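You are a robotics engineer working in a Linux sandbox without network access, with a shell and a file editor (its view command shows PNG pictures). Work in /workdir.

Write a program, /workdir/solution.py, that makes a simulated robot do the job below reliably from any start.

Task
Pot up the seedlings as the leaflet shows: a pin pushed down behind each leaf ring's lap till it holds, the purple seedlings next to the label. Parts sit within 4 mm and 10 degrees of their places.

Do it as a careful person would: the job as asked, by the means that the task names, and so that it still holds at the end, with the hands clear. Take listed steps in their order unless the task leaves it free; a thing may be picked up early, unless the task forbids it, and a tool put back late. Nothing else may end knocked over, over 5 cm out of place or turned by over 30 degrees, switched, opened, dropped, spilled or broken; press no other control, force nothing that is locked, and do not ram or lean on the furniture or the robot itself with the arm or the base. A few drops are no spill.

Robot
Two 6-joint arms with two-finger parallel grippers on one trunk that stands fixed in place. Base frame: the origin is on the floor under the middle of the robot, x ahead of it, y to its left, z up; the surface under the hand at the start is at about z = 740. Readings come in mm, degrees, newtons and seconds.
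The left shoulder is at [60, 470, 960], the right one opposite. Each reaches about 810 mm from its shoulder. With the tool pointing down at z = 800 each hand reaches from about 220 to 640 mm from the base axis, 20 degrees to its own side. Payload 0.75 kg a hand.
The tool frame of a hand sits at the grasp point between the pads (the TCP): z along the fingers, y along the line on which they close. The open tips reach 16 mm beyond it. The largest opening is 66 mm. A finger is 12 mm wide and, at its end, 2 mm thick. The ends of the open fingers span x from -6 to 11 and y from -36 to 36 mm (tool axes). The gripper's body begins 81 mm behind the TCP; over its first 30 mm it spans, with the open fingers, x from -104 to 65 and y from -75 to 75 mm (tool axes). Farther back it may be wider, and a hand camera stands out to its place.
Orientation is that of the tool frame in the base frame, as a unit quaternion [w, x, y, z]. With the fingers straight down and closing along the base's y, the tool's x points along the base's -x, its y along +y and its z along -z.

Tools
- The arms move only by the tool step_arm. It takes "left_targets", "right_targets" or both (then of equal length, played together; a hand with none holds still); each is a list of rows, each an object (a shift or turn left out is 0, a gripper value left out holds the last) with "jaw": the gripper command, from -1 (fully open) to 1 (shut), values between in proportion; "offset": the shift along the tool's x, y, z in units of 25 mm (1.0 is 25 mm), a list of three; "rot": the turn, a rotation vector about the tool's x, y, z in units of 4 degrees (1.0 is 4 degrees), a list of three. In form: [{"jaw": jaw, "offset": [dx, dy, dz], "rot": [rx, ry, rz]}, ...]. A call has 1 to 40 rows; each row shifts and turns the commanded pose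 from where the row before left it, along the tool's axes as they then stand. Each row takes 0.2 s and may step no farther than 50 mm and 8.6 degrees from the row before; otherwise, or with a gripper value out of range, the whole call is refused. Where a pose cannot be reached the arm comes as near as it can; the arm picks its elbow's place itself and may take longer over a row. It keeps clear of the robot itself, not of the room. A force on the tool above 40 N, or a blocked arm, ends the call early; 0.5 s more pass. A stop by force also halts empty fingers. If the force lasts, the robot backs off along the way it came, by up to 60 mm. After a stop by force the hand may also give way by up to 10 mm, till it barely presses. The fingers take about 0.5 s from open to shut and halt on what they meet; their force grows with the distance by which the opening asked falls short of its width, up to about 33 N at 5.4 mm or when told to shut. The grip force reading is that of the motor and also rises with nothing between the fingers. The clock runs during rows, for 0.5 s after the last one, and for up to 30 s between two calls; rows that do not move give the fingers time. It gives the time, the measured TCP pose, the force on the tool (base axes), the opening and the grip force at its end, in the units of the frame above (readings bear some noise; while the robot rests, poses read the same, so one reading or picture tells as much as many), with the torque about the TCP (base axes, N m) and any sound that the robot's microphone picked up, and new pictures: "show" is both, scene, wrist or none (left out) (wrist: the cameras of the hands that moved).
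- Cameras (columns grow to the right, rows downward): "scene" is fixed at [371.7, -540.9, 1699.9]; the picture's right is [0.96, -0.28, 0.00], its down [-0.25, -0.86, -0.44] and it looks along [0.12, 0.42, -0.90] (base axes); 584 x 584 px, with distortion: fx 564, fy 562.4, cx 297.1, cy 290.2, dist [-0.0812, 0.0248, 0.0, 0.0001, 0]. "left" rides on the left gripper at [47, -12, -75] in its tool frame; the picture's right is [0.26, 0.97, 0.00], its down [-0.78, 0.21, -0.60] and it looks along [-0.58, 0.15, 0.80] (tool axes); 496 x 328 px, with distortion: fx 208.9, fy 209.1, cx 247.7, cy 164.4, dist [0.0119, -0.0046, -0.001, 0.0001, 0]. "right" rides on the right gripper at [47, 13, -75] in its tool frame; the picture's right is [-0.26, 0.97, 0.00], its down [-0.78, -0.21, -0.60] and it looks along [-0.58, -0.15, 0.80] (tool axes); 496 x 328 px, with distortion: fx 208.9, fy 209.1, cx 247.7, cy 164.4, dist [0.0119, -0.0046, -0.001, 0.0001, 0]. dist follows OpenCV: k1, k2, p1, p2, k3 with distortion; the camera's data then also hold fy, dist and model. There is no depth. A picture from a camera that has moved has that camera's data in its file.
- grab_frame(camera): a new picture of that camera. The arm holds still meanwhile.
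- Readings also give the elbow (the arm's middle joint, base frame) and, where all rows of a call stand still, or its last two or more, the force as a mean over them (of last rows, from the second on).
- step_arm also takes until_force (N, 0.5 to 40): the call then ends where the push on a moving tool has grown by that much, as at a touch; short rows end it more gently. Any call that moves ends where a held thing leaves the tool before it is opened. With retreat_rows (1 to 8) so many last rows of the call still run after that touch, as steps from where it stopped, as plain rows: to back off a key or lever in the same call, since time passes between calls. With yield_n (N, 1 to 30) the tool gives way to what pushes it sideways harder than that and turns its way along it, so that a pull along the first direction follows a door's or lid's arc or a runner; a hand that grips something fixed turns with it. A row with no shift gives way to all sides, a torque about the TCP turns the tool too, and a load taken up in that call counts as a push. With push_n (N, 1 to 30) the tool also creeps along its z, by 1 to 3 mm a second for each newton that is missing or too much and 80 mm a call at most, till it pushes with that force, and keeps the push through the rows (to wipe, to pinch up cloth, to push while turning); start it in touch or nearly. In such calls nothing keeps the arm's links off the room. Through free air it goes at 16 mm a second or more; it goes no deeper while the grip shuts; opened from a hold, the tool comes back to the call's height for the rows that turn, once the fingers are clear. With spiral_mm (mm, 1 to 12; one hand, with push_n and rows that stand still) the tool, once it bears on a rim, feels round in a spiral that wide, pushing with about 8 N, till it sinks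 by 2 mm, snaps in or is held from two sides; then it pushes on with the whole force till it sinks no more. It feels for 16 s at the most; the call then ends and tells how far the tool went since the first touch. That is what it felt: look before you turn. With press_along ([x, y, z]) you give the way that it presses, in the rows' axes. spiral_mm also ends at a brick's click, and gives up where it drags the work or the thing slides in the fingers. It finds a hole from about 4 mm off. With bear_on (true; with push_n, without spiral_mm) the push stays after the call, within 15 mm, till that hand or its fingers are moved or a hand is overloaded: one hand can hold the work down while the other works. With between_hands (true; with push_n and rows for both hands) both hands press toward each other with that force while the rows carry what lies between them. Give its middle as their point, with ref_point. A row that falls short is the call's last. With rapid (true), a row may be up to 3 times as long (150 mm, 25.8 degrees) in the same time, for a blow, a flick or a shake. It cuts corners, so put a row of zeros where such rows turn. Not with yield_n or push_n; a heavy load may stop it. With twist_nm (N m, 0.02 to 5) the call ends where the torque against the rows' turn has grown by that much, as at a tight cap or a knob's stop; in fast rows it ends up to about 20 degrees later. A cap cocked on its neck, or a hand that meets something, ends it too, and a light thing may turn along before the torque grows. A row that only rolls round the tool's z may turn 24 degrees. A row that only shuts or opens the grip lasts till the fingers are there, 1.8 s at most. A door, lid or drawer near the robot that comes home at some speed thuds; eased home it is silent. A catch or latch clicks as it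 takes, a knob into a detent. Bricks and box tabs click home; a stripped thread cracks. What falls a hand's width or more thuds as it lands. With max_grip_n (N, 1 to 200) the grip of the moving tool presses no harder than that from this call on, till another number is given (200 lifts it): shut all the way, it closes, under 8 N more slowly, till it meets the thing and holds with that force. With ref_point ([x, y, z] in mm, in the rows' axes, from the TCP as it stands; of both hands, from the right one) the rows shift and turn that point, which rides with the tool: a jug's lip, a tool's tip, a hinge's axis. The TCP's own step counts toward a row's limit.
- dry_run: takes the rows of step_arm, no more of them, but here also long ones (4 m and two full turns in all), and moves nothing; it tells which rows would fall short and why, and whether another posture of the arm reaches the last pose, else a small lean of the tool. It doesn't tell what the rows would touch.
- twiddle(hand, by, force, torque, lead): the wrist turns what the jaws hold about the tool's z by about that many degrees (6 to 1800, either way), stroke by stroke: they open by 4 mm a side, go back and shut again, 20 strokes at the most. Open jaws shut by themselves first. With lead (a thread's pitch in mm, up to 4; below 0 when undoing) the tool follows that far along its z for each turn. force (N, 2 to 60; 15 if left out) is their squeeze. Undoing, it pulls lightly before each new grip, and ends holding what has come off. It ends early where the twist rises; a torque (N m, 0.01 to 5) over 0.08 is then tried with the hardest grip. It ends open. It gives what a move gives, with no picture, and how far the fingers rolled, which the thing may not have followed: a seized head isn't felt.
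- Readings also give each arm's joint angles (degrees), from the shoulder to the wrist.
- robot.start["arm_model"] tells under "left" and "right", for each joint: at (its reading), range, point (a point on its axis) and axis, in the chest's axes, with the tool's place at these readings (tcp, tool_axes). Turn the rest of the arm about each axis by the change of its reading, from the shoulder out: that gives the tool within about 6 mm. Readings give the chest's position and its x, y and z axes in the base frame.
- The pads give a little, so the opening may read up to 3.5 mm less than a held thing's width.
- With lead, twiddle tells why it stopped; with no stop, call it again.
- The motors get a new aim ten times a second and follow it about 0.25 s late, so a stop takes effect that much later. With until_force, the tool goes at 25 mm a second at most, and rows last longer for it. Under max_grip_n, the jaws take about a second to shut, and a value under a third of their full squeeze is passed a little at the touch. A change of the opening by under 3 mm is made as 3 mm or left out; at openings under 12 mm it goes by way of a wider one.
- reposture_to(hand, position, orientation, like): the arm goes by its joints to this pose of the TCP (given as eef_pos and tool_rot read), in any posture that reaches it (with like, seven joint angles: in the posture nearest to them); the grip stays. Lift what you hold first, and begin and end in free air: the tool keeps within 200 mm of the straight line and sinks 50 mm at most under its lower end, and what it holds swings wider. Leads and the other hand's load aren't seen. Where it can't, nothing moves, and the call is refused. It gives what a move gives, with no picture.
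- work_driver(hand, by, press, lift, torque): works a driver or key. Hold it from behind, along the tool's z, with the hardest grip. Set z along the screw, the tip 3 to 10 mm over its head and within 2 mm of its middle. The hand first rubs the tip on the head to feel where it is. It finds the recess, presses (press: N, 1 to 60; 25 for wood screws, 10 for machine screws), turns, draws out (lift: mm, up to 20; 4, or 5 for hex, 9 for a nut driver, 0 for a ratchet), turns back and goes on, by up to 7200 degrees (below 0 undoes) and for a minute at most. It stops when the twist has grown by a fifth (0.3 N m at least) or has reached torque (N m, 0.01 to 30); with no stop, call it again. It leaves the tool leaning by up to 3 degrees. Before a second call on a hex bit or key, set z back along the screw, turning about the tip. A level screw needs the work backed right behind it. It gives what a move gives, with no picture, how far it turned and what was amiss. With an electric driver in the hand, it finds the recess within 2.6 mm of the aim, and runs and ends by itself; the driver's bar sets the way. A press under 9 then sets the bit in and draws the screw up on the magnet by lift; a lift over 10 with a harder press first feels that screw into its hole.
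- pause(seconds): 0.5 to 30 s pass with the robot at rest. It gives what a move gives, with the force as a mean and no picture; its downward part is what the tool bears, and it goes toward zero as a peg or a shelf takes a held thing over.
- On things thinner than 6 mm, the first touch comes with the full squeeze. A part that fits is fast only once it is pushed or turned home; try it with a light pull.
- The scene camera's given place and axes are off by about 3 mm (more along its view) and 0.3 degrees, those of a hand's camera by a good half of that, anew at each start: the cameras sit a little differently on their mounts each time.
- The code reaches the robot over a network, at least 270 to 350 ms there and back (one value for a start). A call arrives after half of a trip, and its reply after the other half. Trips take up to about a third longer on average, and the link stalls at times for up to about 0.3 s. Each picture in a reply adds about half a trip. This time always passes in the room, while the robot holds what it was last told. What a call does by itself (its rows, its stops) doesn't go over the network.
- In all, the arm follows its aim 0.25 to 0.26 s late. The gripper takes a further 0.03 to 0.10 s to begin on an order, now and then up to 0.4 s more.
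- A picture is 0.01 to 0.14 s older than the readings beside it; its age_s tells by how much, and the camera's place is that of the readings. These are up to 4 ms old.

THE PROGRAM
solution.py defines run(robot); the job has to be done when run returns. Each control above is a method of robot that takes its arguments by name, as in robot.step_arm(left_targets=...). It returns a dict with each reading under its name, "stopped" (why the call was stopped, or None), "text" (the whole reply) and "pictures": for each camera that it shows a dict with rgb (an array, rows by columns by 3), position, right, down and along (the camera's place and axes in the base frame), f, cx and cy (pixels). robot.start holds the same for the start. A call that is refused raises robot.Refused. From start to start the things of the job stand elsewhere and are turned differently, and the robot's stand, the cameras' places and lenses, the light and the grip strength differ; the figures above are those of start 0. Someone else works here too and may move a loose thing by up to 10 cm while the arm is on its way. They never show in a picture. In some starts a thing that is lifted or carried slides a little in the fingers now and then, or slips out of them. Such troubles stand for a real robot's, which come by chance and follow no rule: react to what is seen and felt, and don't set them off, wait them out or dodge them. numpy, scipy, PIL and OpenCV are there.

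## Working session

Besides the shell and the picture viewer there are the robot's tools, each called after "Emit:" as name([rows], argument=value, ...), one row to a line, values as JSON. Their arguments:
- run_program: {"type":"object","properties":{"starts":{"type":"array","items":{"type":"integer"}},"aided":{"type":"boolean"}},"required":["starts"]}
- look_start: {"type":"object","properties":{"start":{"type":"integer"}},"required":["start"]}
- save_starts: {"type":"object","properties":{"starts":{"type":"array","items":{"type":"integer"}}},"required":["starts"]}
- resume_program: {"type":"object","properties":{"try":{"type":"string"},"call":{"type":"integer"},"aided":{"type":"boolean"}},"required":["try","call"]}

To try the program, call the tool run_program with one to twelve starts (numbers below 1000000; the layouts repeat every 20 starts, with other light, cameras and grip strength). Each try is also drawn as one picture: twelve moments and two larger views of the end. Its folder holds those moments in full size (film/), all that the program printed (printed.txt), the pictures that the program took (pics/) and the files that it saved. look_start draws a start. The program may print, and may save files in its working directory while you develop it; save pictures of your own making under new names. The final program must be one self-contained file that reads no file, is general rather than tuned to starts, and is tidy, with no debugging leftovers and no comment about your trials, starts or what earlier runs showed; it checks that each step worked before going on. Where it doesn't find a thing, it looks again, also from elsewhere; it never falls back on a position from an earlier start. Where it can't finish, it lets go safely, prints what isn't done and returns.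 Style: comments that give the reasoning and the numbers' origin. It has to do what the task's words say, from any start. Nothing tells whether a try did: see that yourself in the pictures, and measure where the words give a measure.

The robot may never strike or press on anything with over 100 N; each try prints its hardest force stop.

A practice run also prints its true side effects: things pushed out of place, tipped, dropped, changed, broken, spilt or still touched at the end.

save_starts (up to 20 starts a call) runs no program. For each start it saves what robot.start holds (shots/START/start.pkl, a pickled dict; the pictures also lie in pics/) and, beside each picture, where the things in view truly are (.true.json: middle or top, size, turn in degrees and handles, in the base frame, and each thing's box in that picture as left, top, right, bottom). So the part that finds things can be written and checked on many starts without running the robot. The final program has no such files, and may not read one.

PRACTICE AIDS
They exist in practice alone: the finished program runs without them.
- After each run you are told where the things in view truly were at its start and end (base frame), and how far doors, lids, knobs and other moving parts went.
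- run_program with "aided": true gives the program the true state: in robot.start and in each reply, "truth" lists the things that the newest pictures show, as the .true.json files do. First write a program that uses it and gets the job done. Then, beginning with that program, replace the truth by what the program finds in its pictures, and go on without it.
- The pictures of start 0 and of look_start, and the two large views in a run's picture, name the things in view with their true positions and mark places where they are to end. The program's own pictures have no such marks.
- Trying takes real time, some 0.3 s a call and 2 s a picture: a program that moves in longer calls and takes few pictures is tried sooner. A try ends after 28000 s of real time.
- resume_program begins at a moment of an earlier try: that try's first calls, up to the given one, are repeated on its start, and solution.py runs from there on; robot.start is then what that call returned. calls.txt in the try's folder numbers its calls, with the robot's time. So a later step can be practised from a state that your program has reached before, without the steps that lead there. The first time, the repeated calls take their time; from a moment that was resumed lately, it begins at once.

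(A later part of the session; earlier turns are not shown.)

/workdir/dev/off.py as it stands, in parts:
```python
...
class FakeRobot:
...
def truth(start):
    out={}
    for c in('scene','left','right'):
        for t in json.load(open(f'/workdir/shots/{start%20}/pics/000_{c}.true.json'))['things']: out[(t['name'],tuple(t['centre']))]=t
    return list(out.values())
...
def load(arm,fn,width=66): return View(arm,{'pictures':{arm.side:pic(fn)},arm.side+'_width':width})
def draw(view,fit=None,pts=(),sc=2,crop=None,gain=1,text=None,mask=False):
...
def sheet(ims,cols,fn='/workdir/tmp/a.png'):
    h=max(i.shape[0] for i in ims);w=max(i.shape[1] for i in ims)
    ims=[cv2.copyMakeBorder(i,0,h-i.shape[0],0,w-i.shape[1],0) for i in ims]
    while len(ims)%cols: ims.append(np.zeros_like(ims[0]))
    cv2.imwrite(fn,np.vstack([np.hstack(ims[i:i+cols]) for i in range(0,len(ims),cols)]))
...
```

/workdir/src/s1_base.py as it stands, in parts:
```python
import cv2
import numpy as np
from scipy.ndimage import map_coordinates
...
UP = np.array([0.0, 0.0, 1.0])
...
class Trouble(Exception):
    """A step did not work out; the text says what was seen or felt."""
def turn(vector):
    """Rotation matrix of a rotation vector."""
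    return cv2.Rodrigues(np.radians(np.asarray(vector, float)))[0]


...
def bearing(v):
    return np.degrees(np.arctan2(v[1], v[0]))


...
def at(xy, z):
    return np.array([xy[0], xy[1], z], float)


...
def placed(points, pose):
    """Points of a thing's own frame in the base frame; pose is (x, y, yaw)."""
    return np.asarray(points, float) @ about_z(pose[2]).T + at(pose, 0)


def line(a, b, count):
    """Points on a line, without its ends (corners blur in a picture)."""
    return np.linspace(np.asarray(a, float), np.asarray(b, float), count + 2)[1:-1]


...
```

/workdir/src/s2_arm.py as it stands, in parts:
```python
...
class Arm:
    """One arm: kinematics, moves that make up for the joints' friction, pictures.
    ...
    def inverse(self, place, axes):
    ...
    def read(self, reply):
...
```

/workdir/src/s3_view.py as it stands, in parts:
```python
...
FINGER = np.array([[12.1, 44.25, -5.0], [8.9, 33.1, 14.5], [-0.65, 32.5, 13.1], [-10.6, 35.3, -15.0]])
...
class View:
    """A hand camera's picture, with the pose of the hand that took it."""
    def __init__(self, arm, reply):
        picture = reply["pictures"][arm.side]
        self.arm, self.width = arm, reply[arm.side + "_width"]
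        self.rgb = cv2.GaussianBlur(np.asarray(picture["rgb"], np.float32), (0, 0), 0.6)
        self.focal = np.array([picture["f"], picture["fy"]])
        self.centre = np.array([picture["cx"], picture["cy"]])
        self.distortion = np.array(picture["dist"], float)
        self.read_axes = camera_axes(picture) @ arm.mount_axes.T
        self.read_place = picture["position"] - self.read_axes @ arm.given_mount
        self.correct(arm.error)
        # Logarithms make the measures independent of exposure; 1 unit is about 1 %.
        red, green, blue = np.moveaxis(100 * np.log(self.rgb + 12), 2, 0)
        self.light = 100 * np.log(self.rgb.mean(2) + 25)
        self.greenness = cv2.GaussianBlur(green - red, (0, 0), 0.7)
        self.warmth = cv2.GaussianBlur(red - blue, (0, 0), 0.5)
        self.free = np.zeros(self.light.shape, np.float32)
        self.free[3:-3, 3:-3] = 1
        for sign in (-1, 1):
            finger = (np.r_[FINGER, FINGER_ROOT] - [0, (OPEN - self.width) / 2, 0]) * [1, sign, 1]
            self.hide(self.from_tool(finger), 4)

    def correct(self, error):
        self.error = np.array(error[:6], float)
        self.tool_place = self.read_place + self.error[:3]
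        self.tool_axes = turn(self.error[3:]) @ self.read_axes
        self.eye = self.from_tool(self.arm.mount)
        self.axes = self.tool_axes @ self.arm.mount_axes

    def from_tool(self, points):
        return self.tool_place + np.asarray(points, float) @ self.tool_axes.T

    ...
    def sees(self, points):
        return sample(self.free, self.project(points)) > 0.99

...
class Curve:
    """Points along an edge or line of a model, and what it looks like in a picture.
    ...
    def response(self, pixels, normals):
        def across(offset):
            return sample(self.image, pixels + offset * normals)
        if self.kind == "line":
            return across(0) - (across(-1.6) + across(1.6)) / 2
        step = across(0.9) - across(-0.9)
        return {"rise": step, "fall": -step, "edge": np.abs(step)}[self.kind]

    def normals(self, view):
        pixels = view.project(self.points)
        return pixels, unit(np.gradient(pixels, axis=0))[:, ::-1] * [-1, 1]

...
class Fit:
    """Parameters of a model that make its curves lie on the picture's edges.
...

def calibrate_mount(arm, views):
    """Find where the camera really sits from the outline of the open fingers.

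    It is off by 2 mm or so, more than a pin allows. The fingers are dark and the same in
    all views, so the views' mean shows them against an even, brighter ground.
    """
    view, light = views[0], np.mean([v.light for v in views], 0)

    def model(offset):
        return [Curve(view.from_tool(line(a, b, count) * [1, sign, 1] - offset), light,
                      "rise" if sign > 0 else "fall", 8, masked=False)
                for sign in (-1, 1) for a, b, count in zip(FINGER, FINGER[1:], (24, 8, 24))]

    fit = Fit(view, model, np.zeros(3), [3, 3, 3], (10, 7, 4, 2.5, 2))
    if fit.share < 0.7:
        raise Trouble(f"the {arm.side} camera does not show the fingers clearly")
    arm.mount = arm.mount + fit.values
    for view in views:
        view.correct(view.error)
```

```bash
cd /workdir && cat > dev/dbg.py <<'E'
np.set_printoptions(precision=2,suppress=True,linewidth=200)
_dbg=open('dbg.txt','w')
def log(*a): print(*a,file=_dbg,flush=True)
def things(r,key): return [t for t in r['truth'] if key in t['name']]
def say(a,tag=''):
    log(tag,'t=%.1f'%a.reply['time'],a.side[0],a.place,'F',a.force,'w',a.width,'g',a.reply[a.side+'_grip_force'],'cmd-q',a.command-a.joints,a.reply['stopped'])
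E
cat >> dev/off.py <<'E'
def views_of(run,side,tag=None):
    d=pickle.load(open(f'/workdir/runs/{run}/log.pkl','rb'));arm=Arm(FakeRobot(d['start']),side)
    L=[l for l in d['log'] if l['side']==side];V=[View(arm,l['reply']) for l in L]
    for v,l in zip(V,L): v.log=l
    calibrate_mount(arm,[v for v in V if v.log['tag']=='board']);[v.correct(v.error) for v in V]
    return arm,[v for v in V if tag in(None,v.log['tag'])]
E
cat > tmp/t.py <<'E'
exec(open('dev/off.py').read())
ims=[]
for st in(10,3,15,12):
    arm,V=views_of(f'010_start{st}','left','tray');print(arm.mount-arm.given_mount)
    ims+=[draw(V[i],sc=1.25,gain=1.3) for i in(1,4,7)]
sheet(ims,3)
E
python3 tmp/t.py
```

```text
[-0.06 -1.14 -2.02]
[ 0.66 -0.2  -1.97]Traceback (most recent call last):
  File "/workdir/tmp/t.py", line 4, in <module>
    arm,V=views_of(f'010_start{st}','left','tray');print(arm.mount-arm.given_mount)
          ~~~~~~~~^^^^^^^^^^^^^^^^^^^^^^^^^^^^^^^^
  File "<string>", line 38, in views_of
  File "/workdir/src/s3_view.py", line 201, in calibrate_mount
    raise Trouble(f"the {arm.side} camera does not show the fingers clearly")
Trouble: the left camera does not show the fingers clearly
```

View /workdir/tmp/a.png

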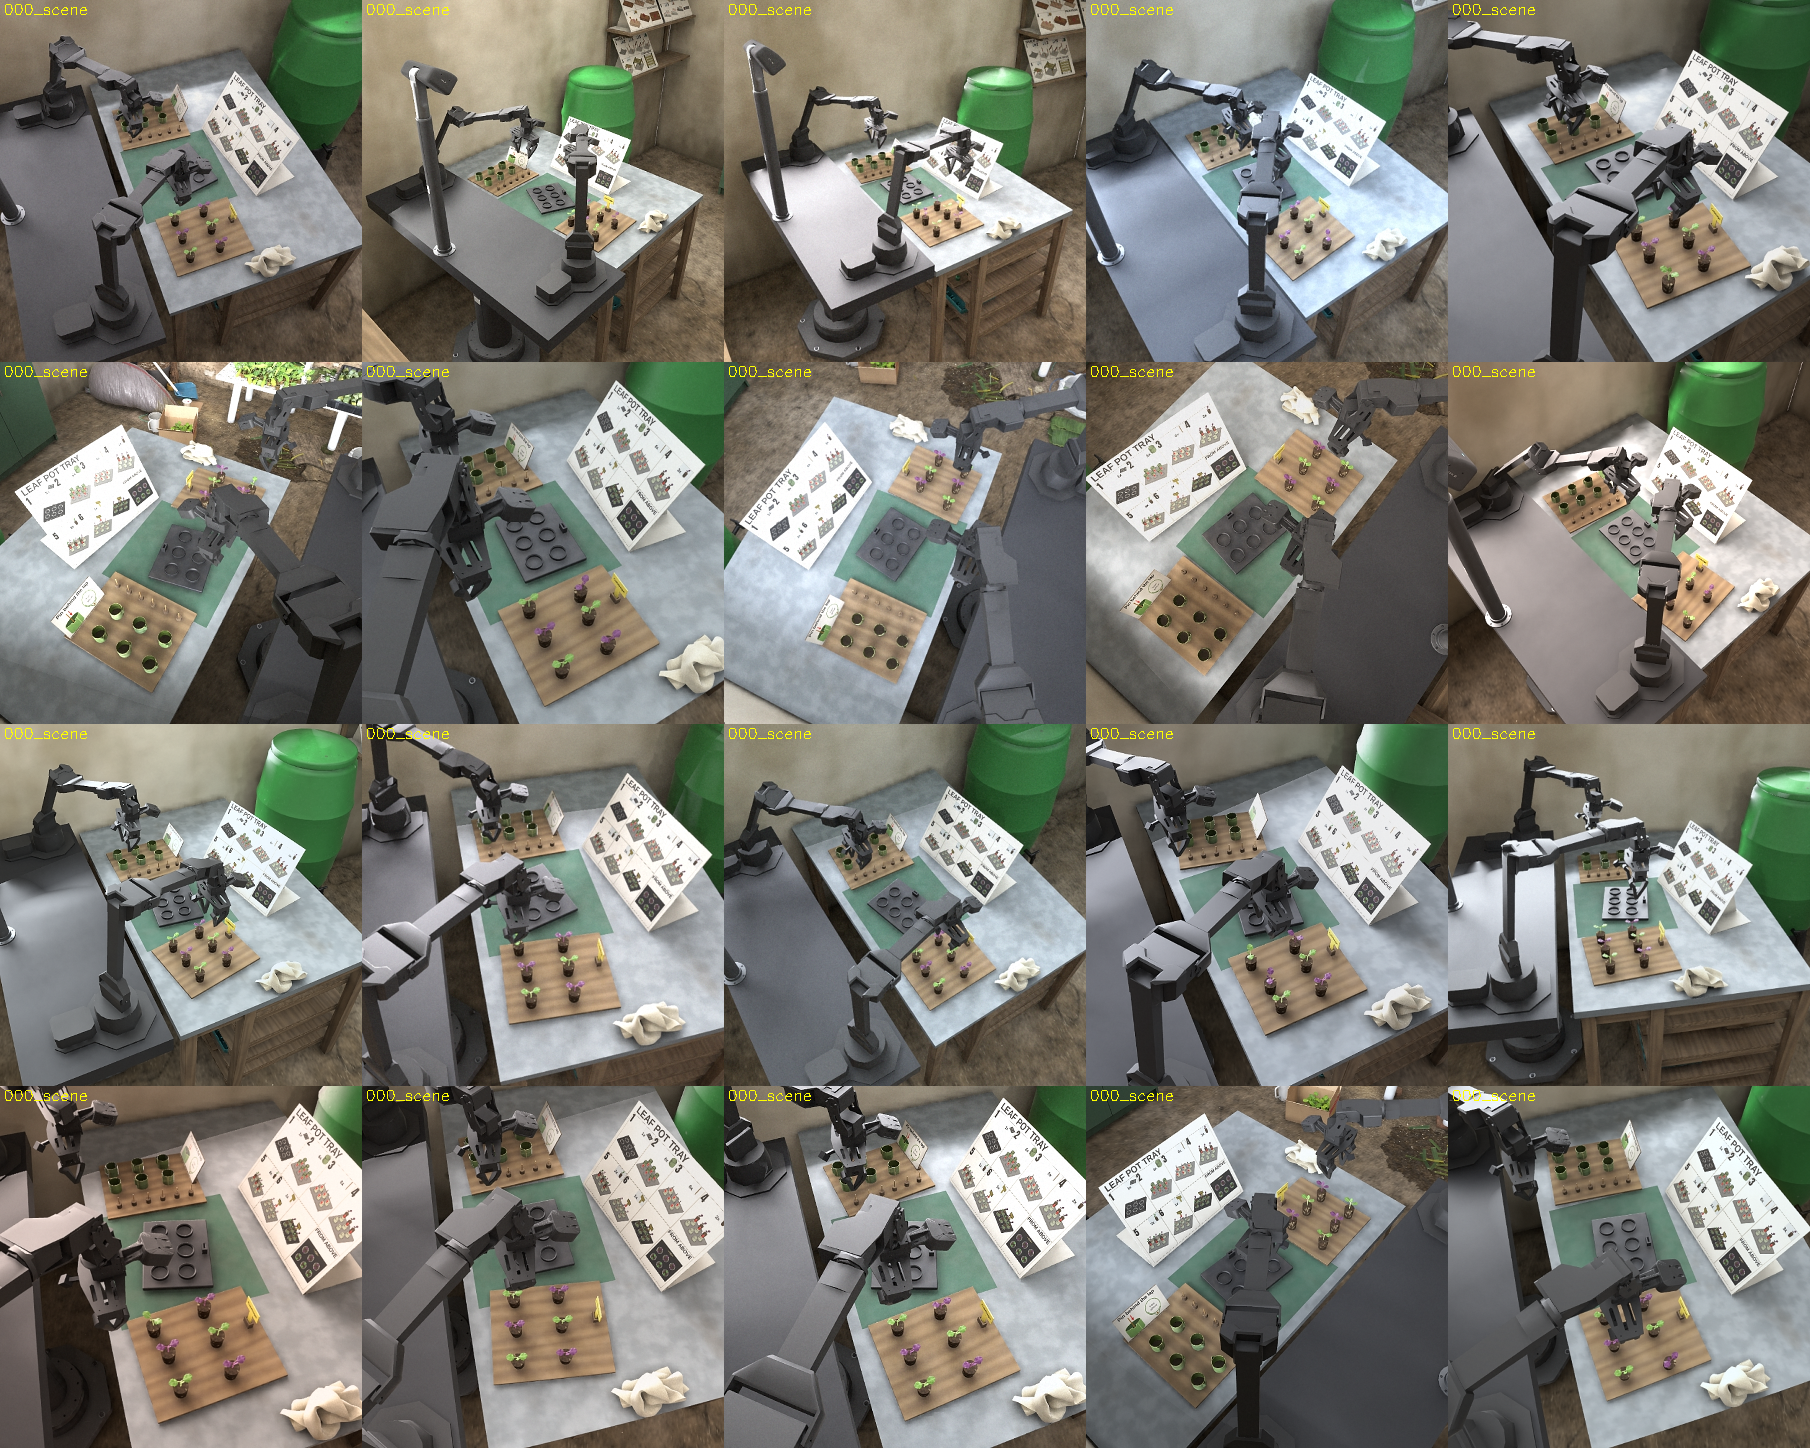

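```bash
cd /workdir && rm -f tmp/a.png && cat > dev/t.sh <<'E'
#!/bin/sh
cd /workdir; rm -f tmp/a.png; (echo "exec(open('dev/off.py').read())"; cat) > tmp/t.py; python3 tmp/t.py 2>&1 | tail -${1:-60}
E
chmod +x dev/t.sh; dev/t.sh <<'E'
ims=[]
for st,side in((15,'left'),(12,'left'),(15,'right'),(3,'right')):
    d=pickle.load(open(f'runs/010_start{st}/log.pkl','rb'));arm=Arm(FakeRobot(d['start']),side)
    V=[View(arm,l['reply']) for l in d['log'] if l['side']==side and l['tag']=='board']
    view=V[0];light=np.mean([v.light for v in V],0);view.rgb=np.mean([v.rgb for v in V],0)
    def model(offset):
        return [Curve(view.from_tool(line(a, b, count) * [1, sign, 1] - offset), light,"rise" if sign > 0 else "fall", 8, masked=False)
                for sign in (-1, 1) for a, b, count in zip(FINGER, FINGER[1:], (24, 8, 24))]
    f=Fit(view, model, np.zeros(3), [3, 3, 3], (10, 7, 4, 2.5, 2));print(f.values,f.share,f.scatter,arm.given_mount,view.focal)
    ims.append(draw(view,f,[np.concatenate([c.points for c in model(np.zeros(3))])[::4]],sc=2.5,crop=(80,70,420,260),gain=1.3))
sheet(ims,2)
E
```

```text
[0.34 0.17 0.44] 0.5982142857142857 [0.1  0.07 0.34] [ 46.07 -12.08 -74.72] [208.9 209.1]
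[-0.07  0.95  4.34] 0.6607142857142857 [0.09 0.07 0.29] [ 46.3  -12.08 -74.58] [208.9 209.1]
[-1.47 -0.5   3.93] 0.9821428571428571 [0.08 0.06 0.23] [ 47.54  12.84 -76.44] [208.9 209.1]
[-0.21 -1.04 -0.59] 1.0 [0.08 0.06 0.24] [ 47.42  13.08 -76.77] [208.9 209.1]
```

View /workdir/tmp/a.png

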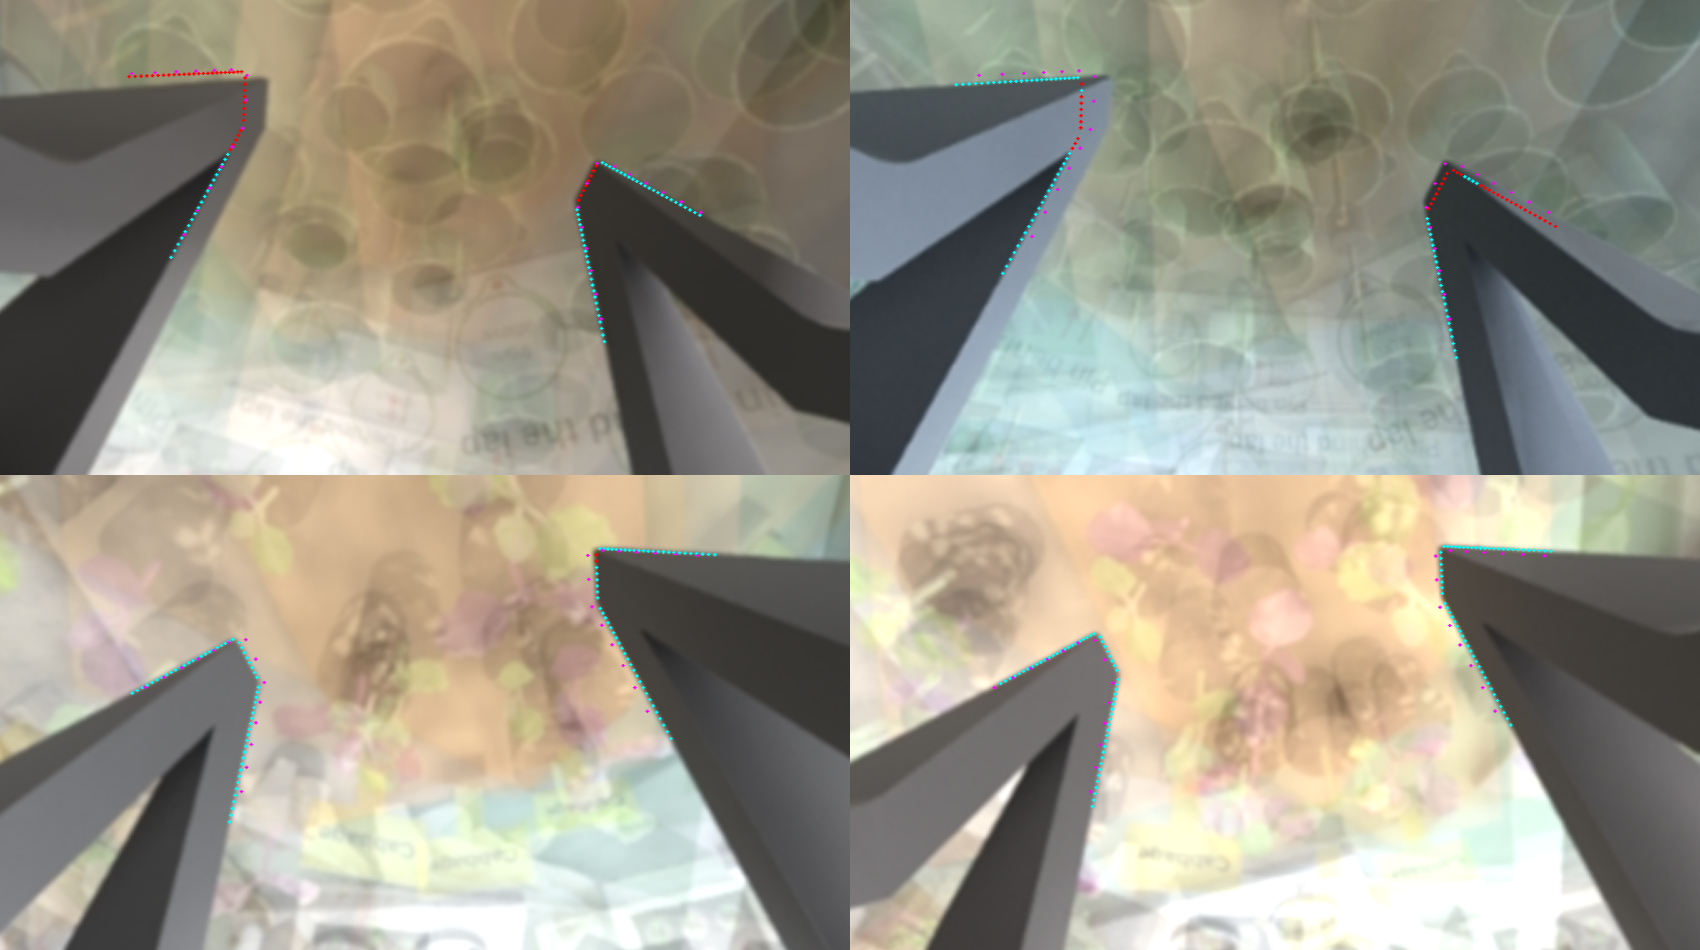

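```bash
cd /workdir && python3 - <<'E'
s=open('src/s3_view.py').read()
i=s.index('def calibrate_mount')
s=s[:i]+'''def strength(view, curves):
    """How well curves lie on their edges as they stand, for choosing among first guesses."""
    total = 0.0
    for curve in curves:
        seen = view.sees(curve.points) if curve.masked else 1
        total += (np.clip(curve.response(*curve.normals(view)) / curve.least, 0, 2) * seen).sum() * curve.weight
    return total


def calibrate_mount(arm, views):
    """Find where the camera really sits from the outline of the open fingers.

    It is off by a few millimetres, more than a pin allows. The fingers may be darker or
    brighter than the ground, but only they keep their colour from view to view.
    """
    view = views[0]
    change = np.hypot(np.std([v.warmth for v in views], 0), np.std([v.greenness for v in views], 0))

    def model(offset):
        return [Curve(view.from_tool(line(a, b, count) * [1, sign, 1] - offset), change,
                      "rise" if sign > 0 else "fall", 2.5, masked=False)
                for sign in (-1, 1) for a, b, count in zip(FINGER, FINGER[1:], (24, 8, 24))]

    guesses = itertools.product(np.arange(-5, 5.1), np.arange(-5, 5.1), np.arange(-7.5, 7.6, 2.5))
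    guess = max(guesses, key=lambda offset: strength(view, model(np.array(offset))))
    fit = Fit(view, model, guess, [3, 3, 3], (3, 2.5, 2))
    if fit.share < 0.7:
        raise Trouble(f"the {arm.side} camera does not show the fingers clearly")
    arm.mount = arm.mount + fit.values
    for view in views:
        view.correct(view.error)
    return fit


'''
open('src/s3_view.py','w').write(s)
s=open('src/s1_base.py').read().replace('import cv2\n','import itertools\n\nimport cv2\n');open('src/s1_base.py','w').write(s)
E
dev/t.sh <<'E'
import time
ims=[]
for st in(10,3,15,12):
  for side in('left','right'):
    d=pickle.load(open(f'runs/010_start{st}/log.pkl','rb'));arm=Arm(FakeRobot(d['start']),side)
    V=[View(arm,l['reply']) for l in d['log'] if l['side']==side]
    o=[]
    for sub in(V[-9:-5],V[-11:-3:2],V[-5:],V):
        arm.mount=arm.given_mount.copy();[v.correct(v.error) for v in V];t=time.time()
        try: f=calibrate_mount(arm,sub);o+=[f.values,round(f.share,2)]
        except Trouble: o+=['fail']
    print(st,side,*o,round(time.time()-t,1))
for st in(10,3,15,12):
    arm,V=views_of(f'010_start{st}','left','tray')
    ims+=[draw(V[i],sc=1.25,gain=1.3) for i in(1,4,7)]
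sheet(ims,3)
E
```

```text
10 left fail [-0.57 -1.19  0.36] 0.87 [-0.67 -1.27 -0.04] 0.71 [-0.61 -1.25 -0.1 ] 0.75 0.5
10 right fail fail [ 1.65 -2.96  5.78] 0.79 [ 1.72 -2.95  5.32] 0.79 0.5
3 left fail [ 0.2  -0.15  0.58] 0.9 [ 0.23 -0.24  0.52] 0.86 [ 0.29 -0.18  0.37] 0.82 0.5
3 right fail fail [-0.27 -1.43  1.66] 0.82 [-0.24 -1.33  1.22] 0.85 0.5
15 left fail [ 2.49 -2.38 -3.24] 0.86 [ 2.43 -2.51 -3.26] 0.84 [ 2.42 -2.47 -3.39] 0.79 0.5
15 right fail [-1.84 -0.8   6.05] 0.74 [-1.65 -0.67  5.97] 0.78 [-1.67 -0.72  5.83] 0.96 0.4
12 left [ 1.71 -2.05 -4.19] 0.75 [ 1.52 -1.86 -2.81] 0.86 [ 1.91 -1.95 -3.31] 0.82 [ 1.65 -2.04 -3.34] 0.95 0.5
12 right fail [-0.79 -0.98  2.16] 0.87 [-0.91 -0.98  2.69] 0.79 [-0.76 -0.99  2.24] 0.89 0.5
```

View /workdir/tmp/a.png

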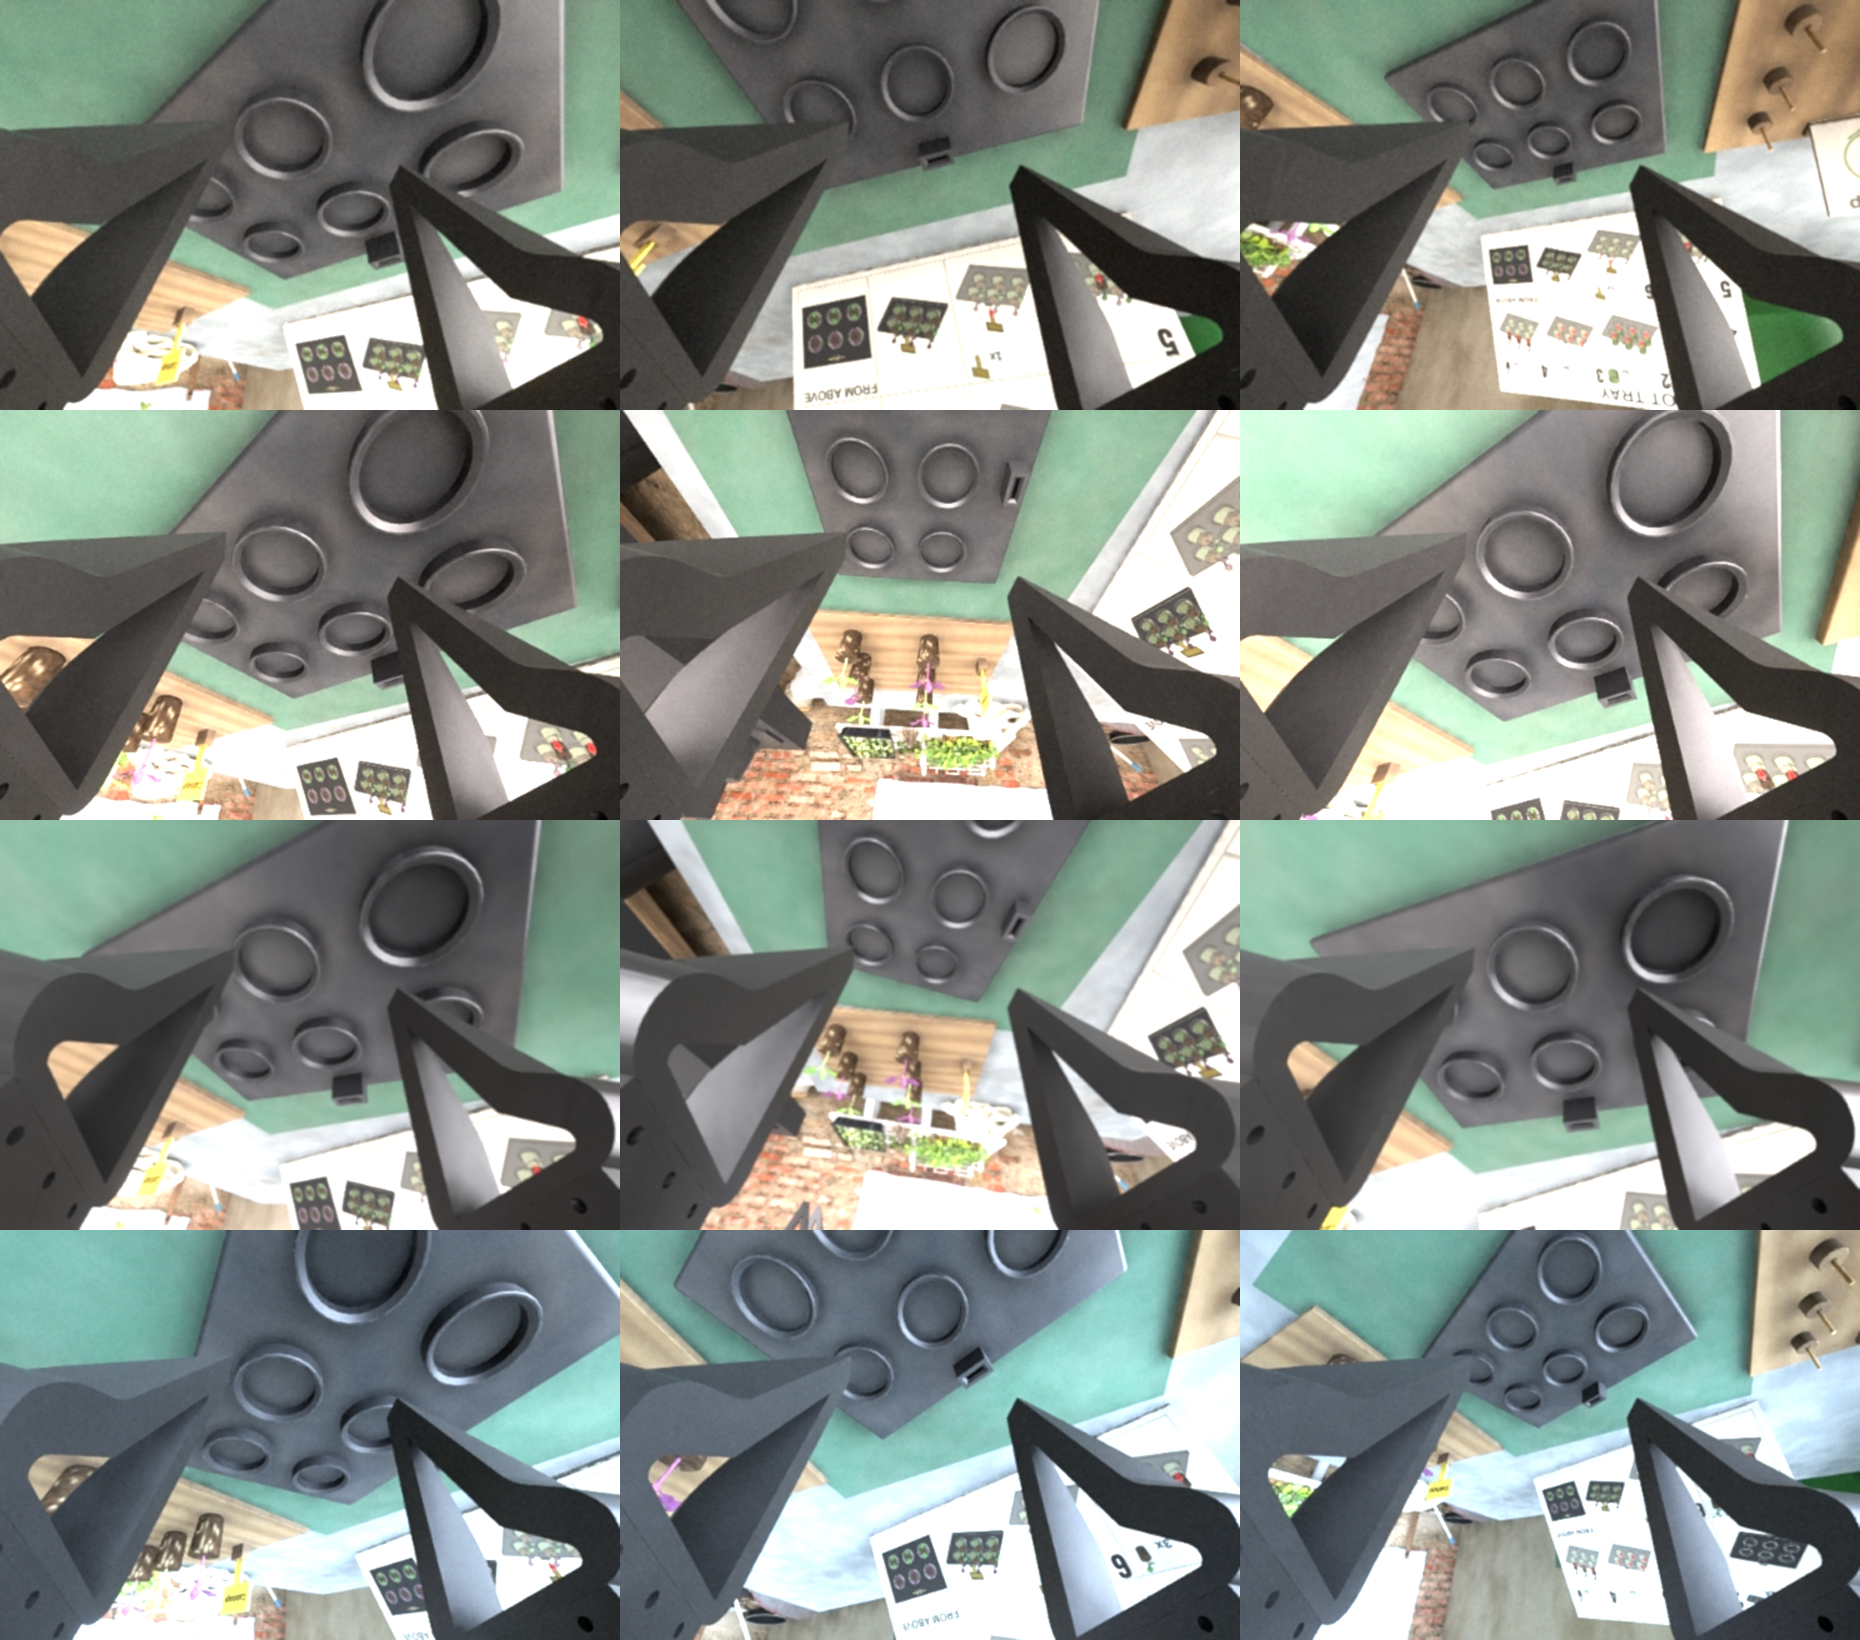

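```bash
cd /workdir && python3 - <<'E'
s=open('src/s3_view.py').read()
old=s[s.index("        # Logarithms make"):s.index("        self.free = np.zeros")]
new='''        # Measures in per cent of the brightness, so that exposure does not matter. Colour is
        # divided by the neighbourhood's brightness: a pixel's own would shift the edges.
        red, green, blue = np.moveaxis(self.rgb, 2, 0)
        grey = self.rgb.mean(2)
        around = (cv2.GaussianBlur(grey, (0, 0), 6) + 25) / 100
        self.light = grey / around
        self.greenness = cv2.GaussianBlur(green - red, (0, 0), 0.7) / around
        self.warmth = cv2.GaussianBlur(red - blue, (0, 0), 0.5) / around
'''
s=s.replace(old,new);open('src/s3_view.py','w').write(s)
E
cat > src/s4_tray.py <<'E'
# ---------------------------------------------------------------------------
# The tray. Its frame: x along the rows, y from the front toward the label.
# Sizes were measured in hand camera pictures.
# ---------------------------------------------------------------------------
TABLE = 740.0
PLATE, COLLAR = TABLE + 12, TABLE + 22  # levels of the tray's plate and collar tops
TRAY_HALF = np.array([115.0, 90.0])
SOCKETS = np.array([[x, y, 0.0] for y in (25, -45) for x in (70, 0, -70)])  # label's row first
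SLOT = np.array([0.0, 75.0, TABLE + 34])


def corners(pose, z=0.0, margin=0.0):
    return placed([[*(TRAY_HALF + margin) * s, z] for s in ((1, 1), (-1, 1), (-1, -1), (1, -1))], pose)


def arc(centre, radius, middle, half, count):
    a = np.radians(middle + np.linspace(-half, half, count))
    return np.asarray(centre, float) + radius * np.c_[np.cos(a), np.sin(a), 0 * a]


E
dev/t.sh <<'E'
from scipy.optimize import least_squares
def tray_curves(view,pose,eye,G):
    C=[];c=corners(pose)
    for a,b in zip(c,np.roll(c,-1,0)):
        facing=np.cross(b-a,eye-a)[2]<0
        C.append(Curve(line(a,b,50)+UP*(TABLE if facing else G[0]),view.greenness,'rise',3))
    for s in placed(SOCKETS,pose):
        d=bearing(eye-s)
        C.append(Curve(arc(at(s,G[1]),G[2],d,70,12),view.light,'fall',4))
        C.append(Curve(arc(at(s,G[3]),G[4],d+180,70,12),view.light,'rise',4))
    return C
def seen_as(view,C,e):
    R=turn(e[3:])
    for c in C: c.points=(c.points-view.tool_place-e[:3])@R+view.tool_place
    return C
ims=[];out={}
G=np.array([752,761.5,23.7,759,20.])
for st in(10,3,15,12):
  t=[t for t in truth(st) if 'tray' in t['name']][0];pose=(*t['centre'][:2],t['yaw'])
  for side in('left','right'):
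    arm,V=views_of(f'010_start{st}',side,'tray');print(st,side,arm.mount-arm.given_mount)
    e=np.zeros(6);out[st,side]=[]
    for i,v in enumerate(V):
        best=None
        for g in(e,np.zeros(6)):
            f=Fit(v,lambda e:seen_as(v,tray_curves(v,pose,v.eye,G)[:4],e),g,[6,6,5,3,3,3],(20,14,8,4))
            f=Fit(v,lambda e:seen_as(v,tray_curves(v,pose,v.eye,G),e),f.values,[6,6,5,3,3,3],(5,3,2,2))
            if best is None or f.share>best.share: best=f
        f=best;e=f.values;out[st,side].append((e,f.share,f.scatter))
        if st==10 and side=='left': print(e,round(f.share,2),f.scatter,arm.inverse(v.read_place,v.read_axes).round())
        if i in(1,7) and side=='left' and st in(10,15,12): ims.append(draw(v,f,sc=1.8,gain=1.3,crop=(50,0,496,260)))
pickle.dump(out,open('tmp/err.pkl','wb'))
sheet(ims,2)
E
```

```text
10 left [-0.1  -1.19 -2.22]
[-2.69 -4.66  1.56 -1.76 -0.71 -2.05] 0.59 [0.29 0.43 0.22 0.15 0.15 0.19] [-54.  51.  73.  13.  31. -25.]
[-3.21 -8.75 -1.7   0.97 -3.22  1.04] 0.88 [0.15 0.19 0.19 0.09 0.13 0.08] [-54.  48.  75.   0.  45.  -2.]
[-0.   -7.66 -2.15  1.31 -4.55  2.  ] 0.92 [0.15 0.18 0.14 0.1  0.1  0.08] [-57.  62.  48.   3.  69. -58.]
[-0.08 -6.74 -2.03  1.9  -4.36  1.8 ] 0.92 [0.25 0.27 0.19 0.12 0.15 0.1 ] [-51.  54.  59.   2.  66. -47.]
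[-0.4  -6.56 -1.97  2.25 -4.91  3.21] 0.95 [0.52 0.51 0.22 0.2  0.24 0.11] [-50.  62.  34.   0.  82. -16.]
[-0.23 -9.43  0.87  0.37 -4.68  2.38] 0.9 [0.21 0.17 0.19 0.1  0.2  0.12] [-57.  71.  31.  13.  71. -59.]
[-2.03 -5.18 -4.33  2.98 -3.35  3.12] 0.97 [1.   0.59 0.46 0.21 0.3  0.18] [-45.  49.  51. -13.  71.  60.]
[ -3.28 -10.17   1.71   0.37  -3.24   0.94] 0.85 [0.54 0.66 0.57 0.18 0.18 0.13] [-58.  26.  92.   9.  45. -25.]
[-5.81 -6.15 -4.88  2.01 -2.26  1.1 ] 0.95 [0.22 0.19 0.25 0.09 0.13 0.09] [-46.  39.  88. -21.  38.  52.]
[-0.74 -7.38 -2.53  1.5  -4.27  1.58] 0.88 [0.15 0.2  0.22 0.1  0.17 0.09] [-55.  55.  61.   1.  62. -11.]
[ 0.31 -5.41 -1.8   2.54 -4.48  2.78] 0.88 [0.55 0.4  0.26 0.16 0.23 0.1 ] [-48.  56.  46.  -0.  79.  23.]
[ -2.55 -14.16   2.37  -1.18  -3.91   0.13] 0.83 [0.19 0.22 0.14 0.09 0.1  0.13] [-64.  51.  71.  29.  52. -86.]
[-3.75 -3.93 -6.33  3.   -2.29  1.7 ] 0.95 [0.57 0.28 0.34 0.13 0.21 0.14] [-44.  43.  72. -23.  55.  69.]
[-1.42 -6.46 -2.84  1.93 -4.39  2.49] 0.95 [0.51 0.38 0.35 0.15 0.21 0.14] [-52.  50.  57.  -3.  68.  34.]
[-4.72 -8.67 -2.3   0.94 -2.97  1.1 ] 0.85 [0.21 0.17 0.18 0.11 0.11 0.11] [-51.  52.  68.  -2.  42.   7.]
[ 0.7  -7.83 -0.84  1.77 -4.58  2.47] 0.9 [0.64 0.64 0.36 0.18 0.23 0.1 ] [-55.  44.  59.   4.  74. -60.]
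10 right [ 1.76 -2.74  3.37]
3 left [ 0.63 -0.22 -2.07]
3 right [-0.26 -1.09 -0.27]
15 left [ 2.9  -2.49 -5.74]
15 right [-1.5  -0.52  4.08]
12 left [ 2.2  -1.92 -5.1 ]
12 right [-0.74 -0.69  0.82]
```

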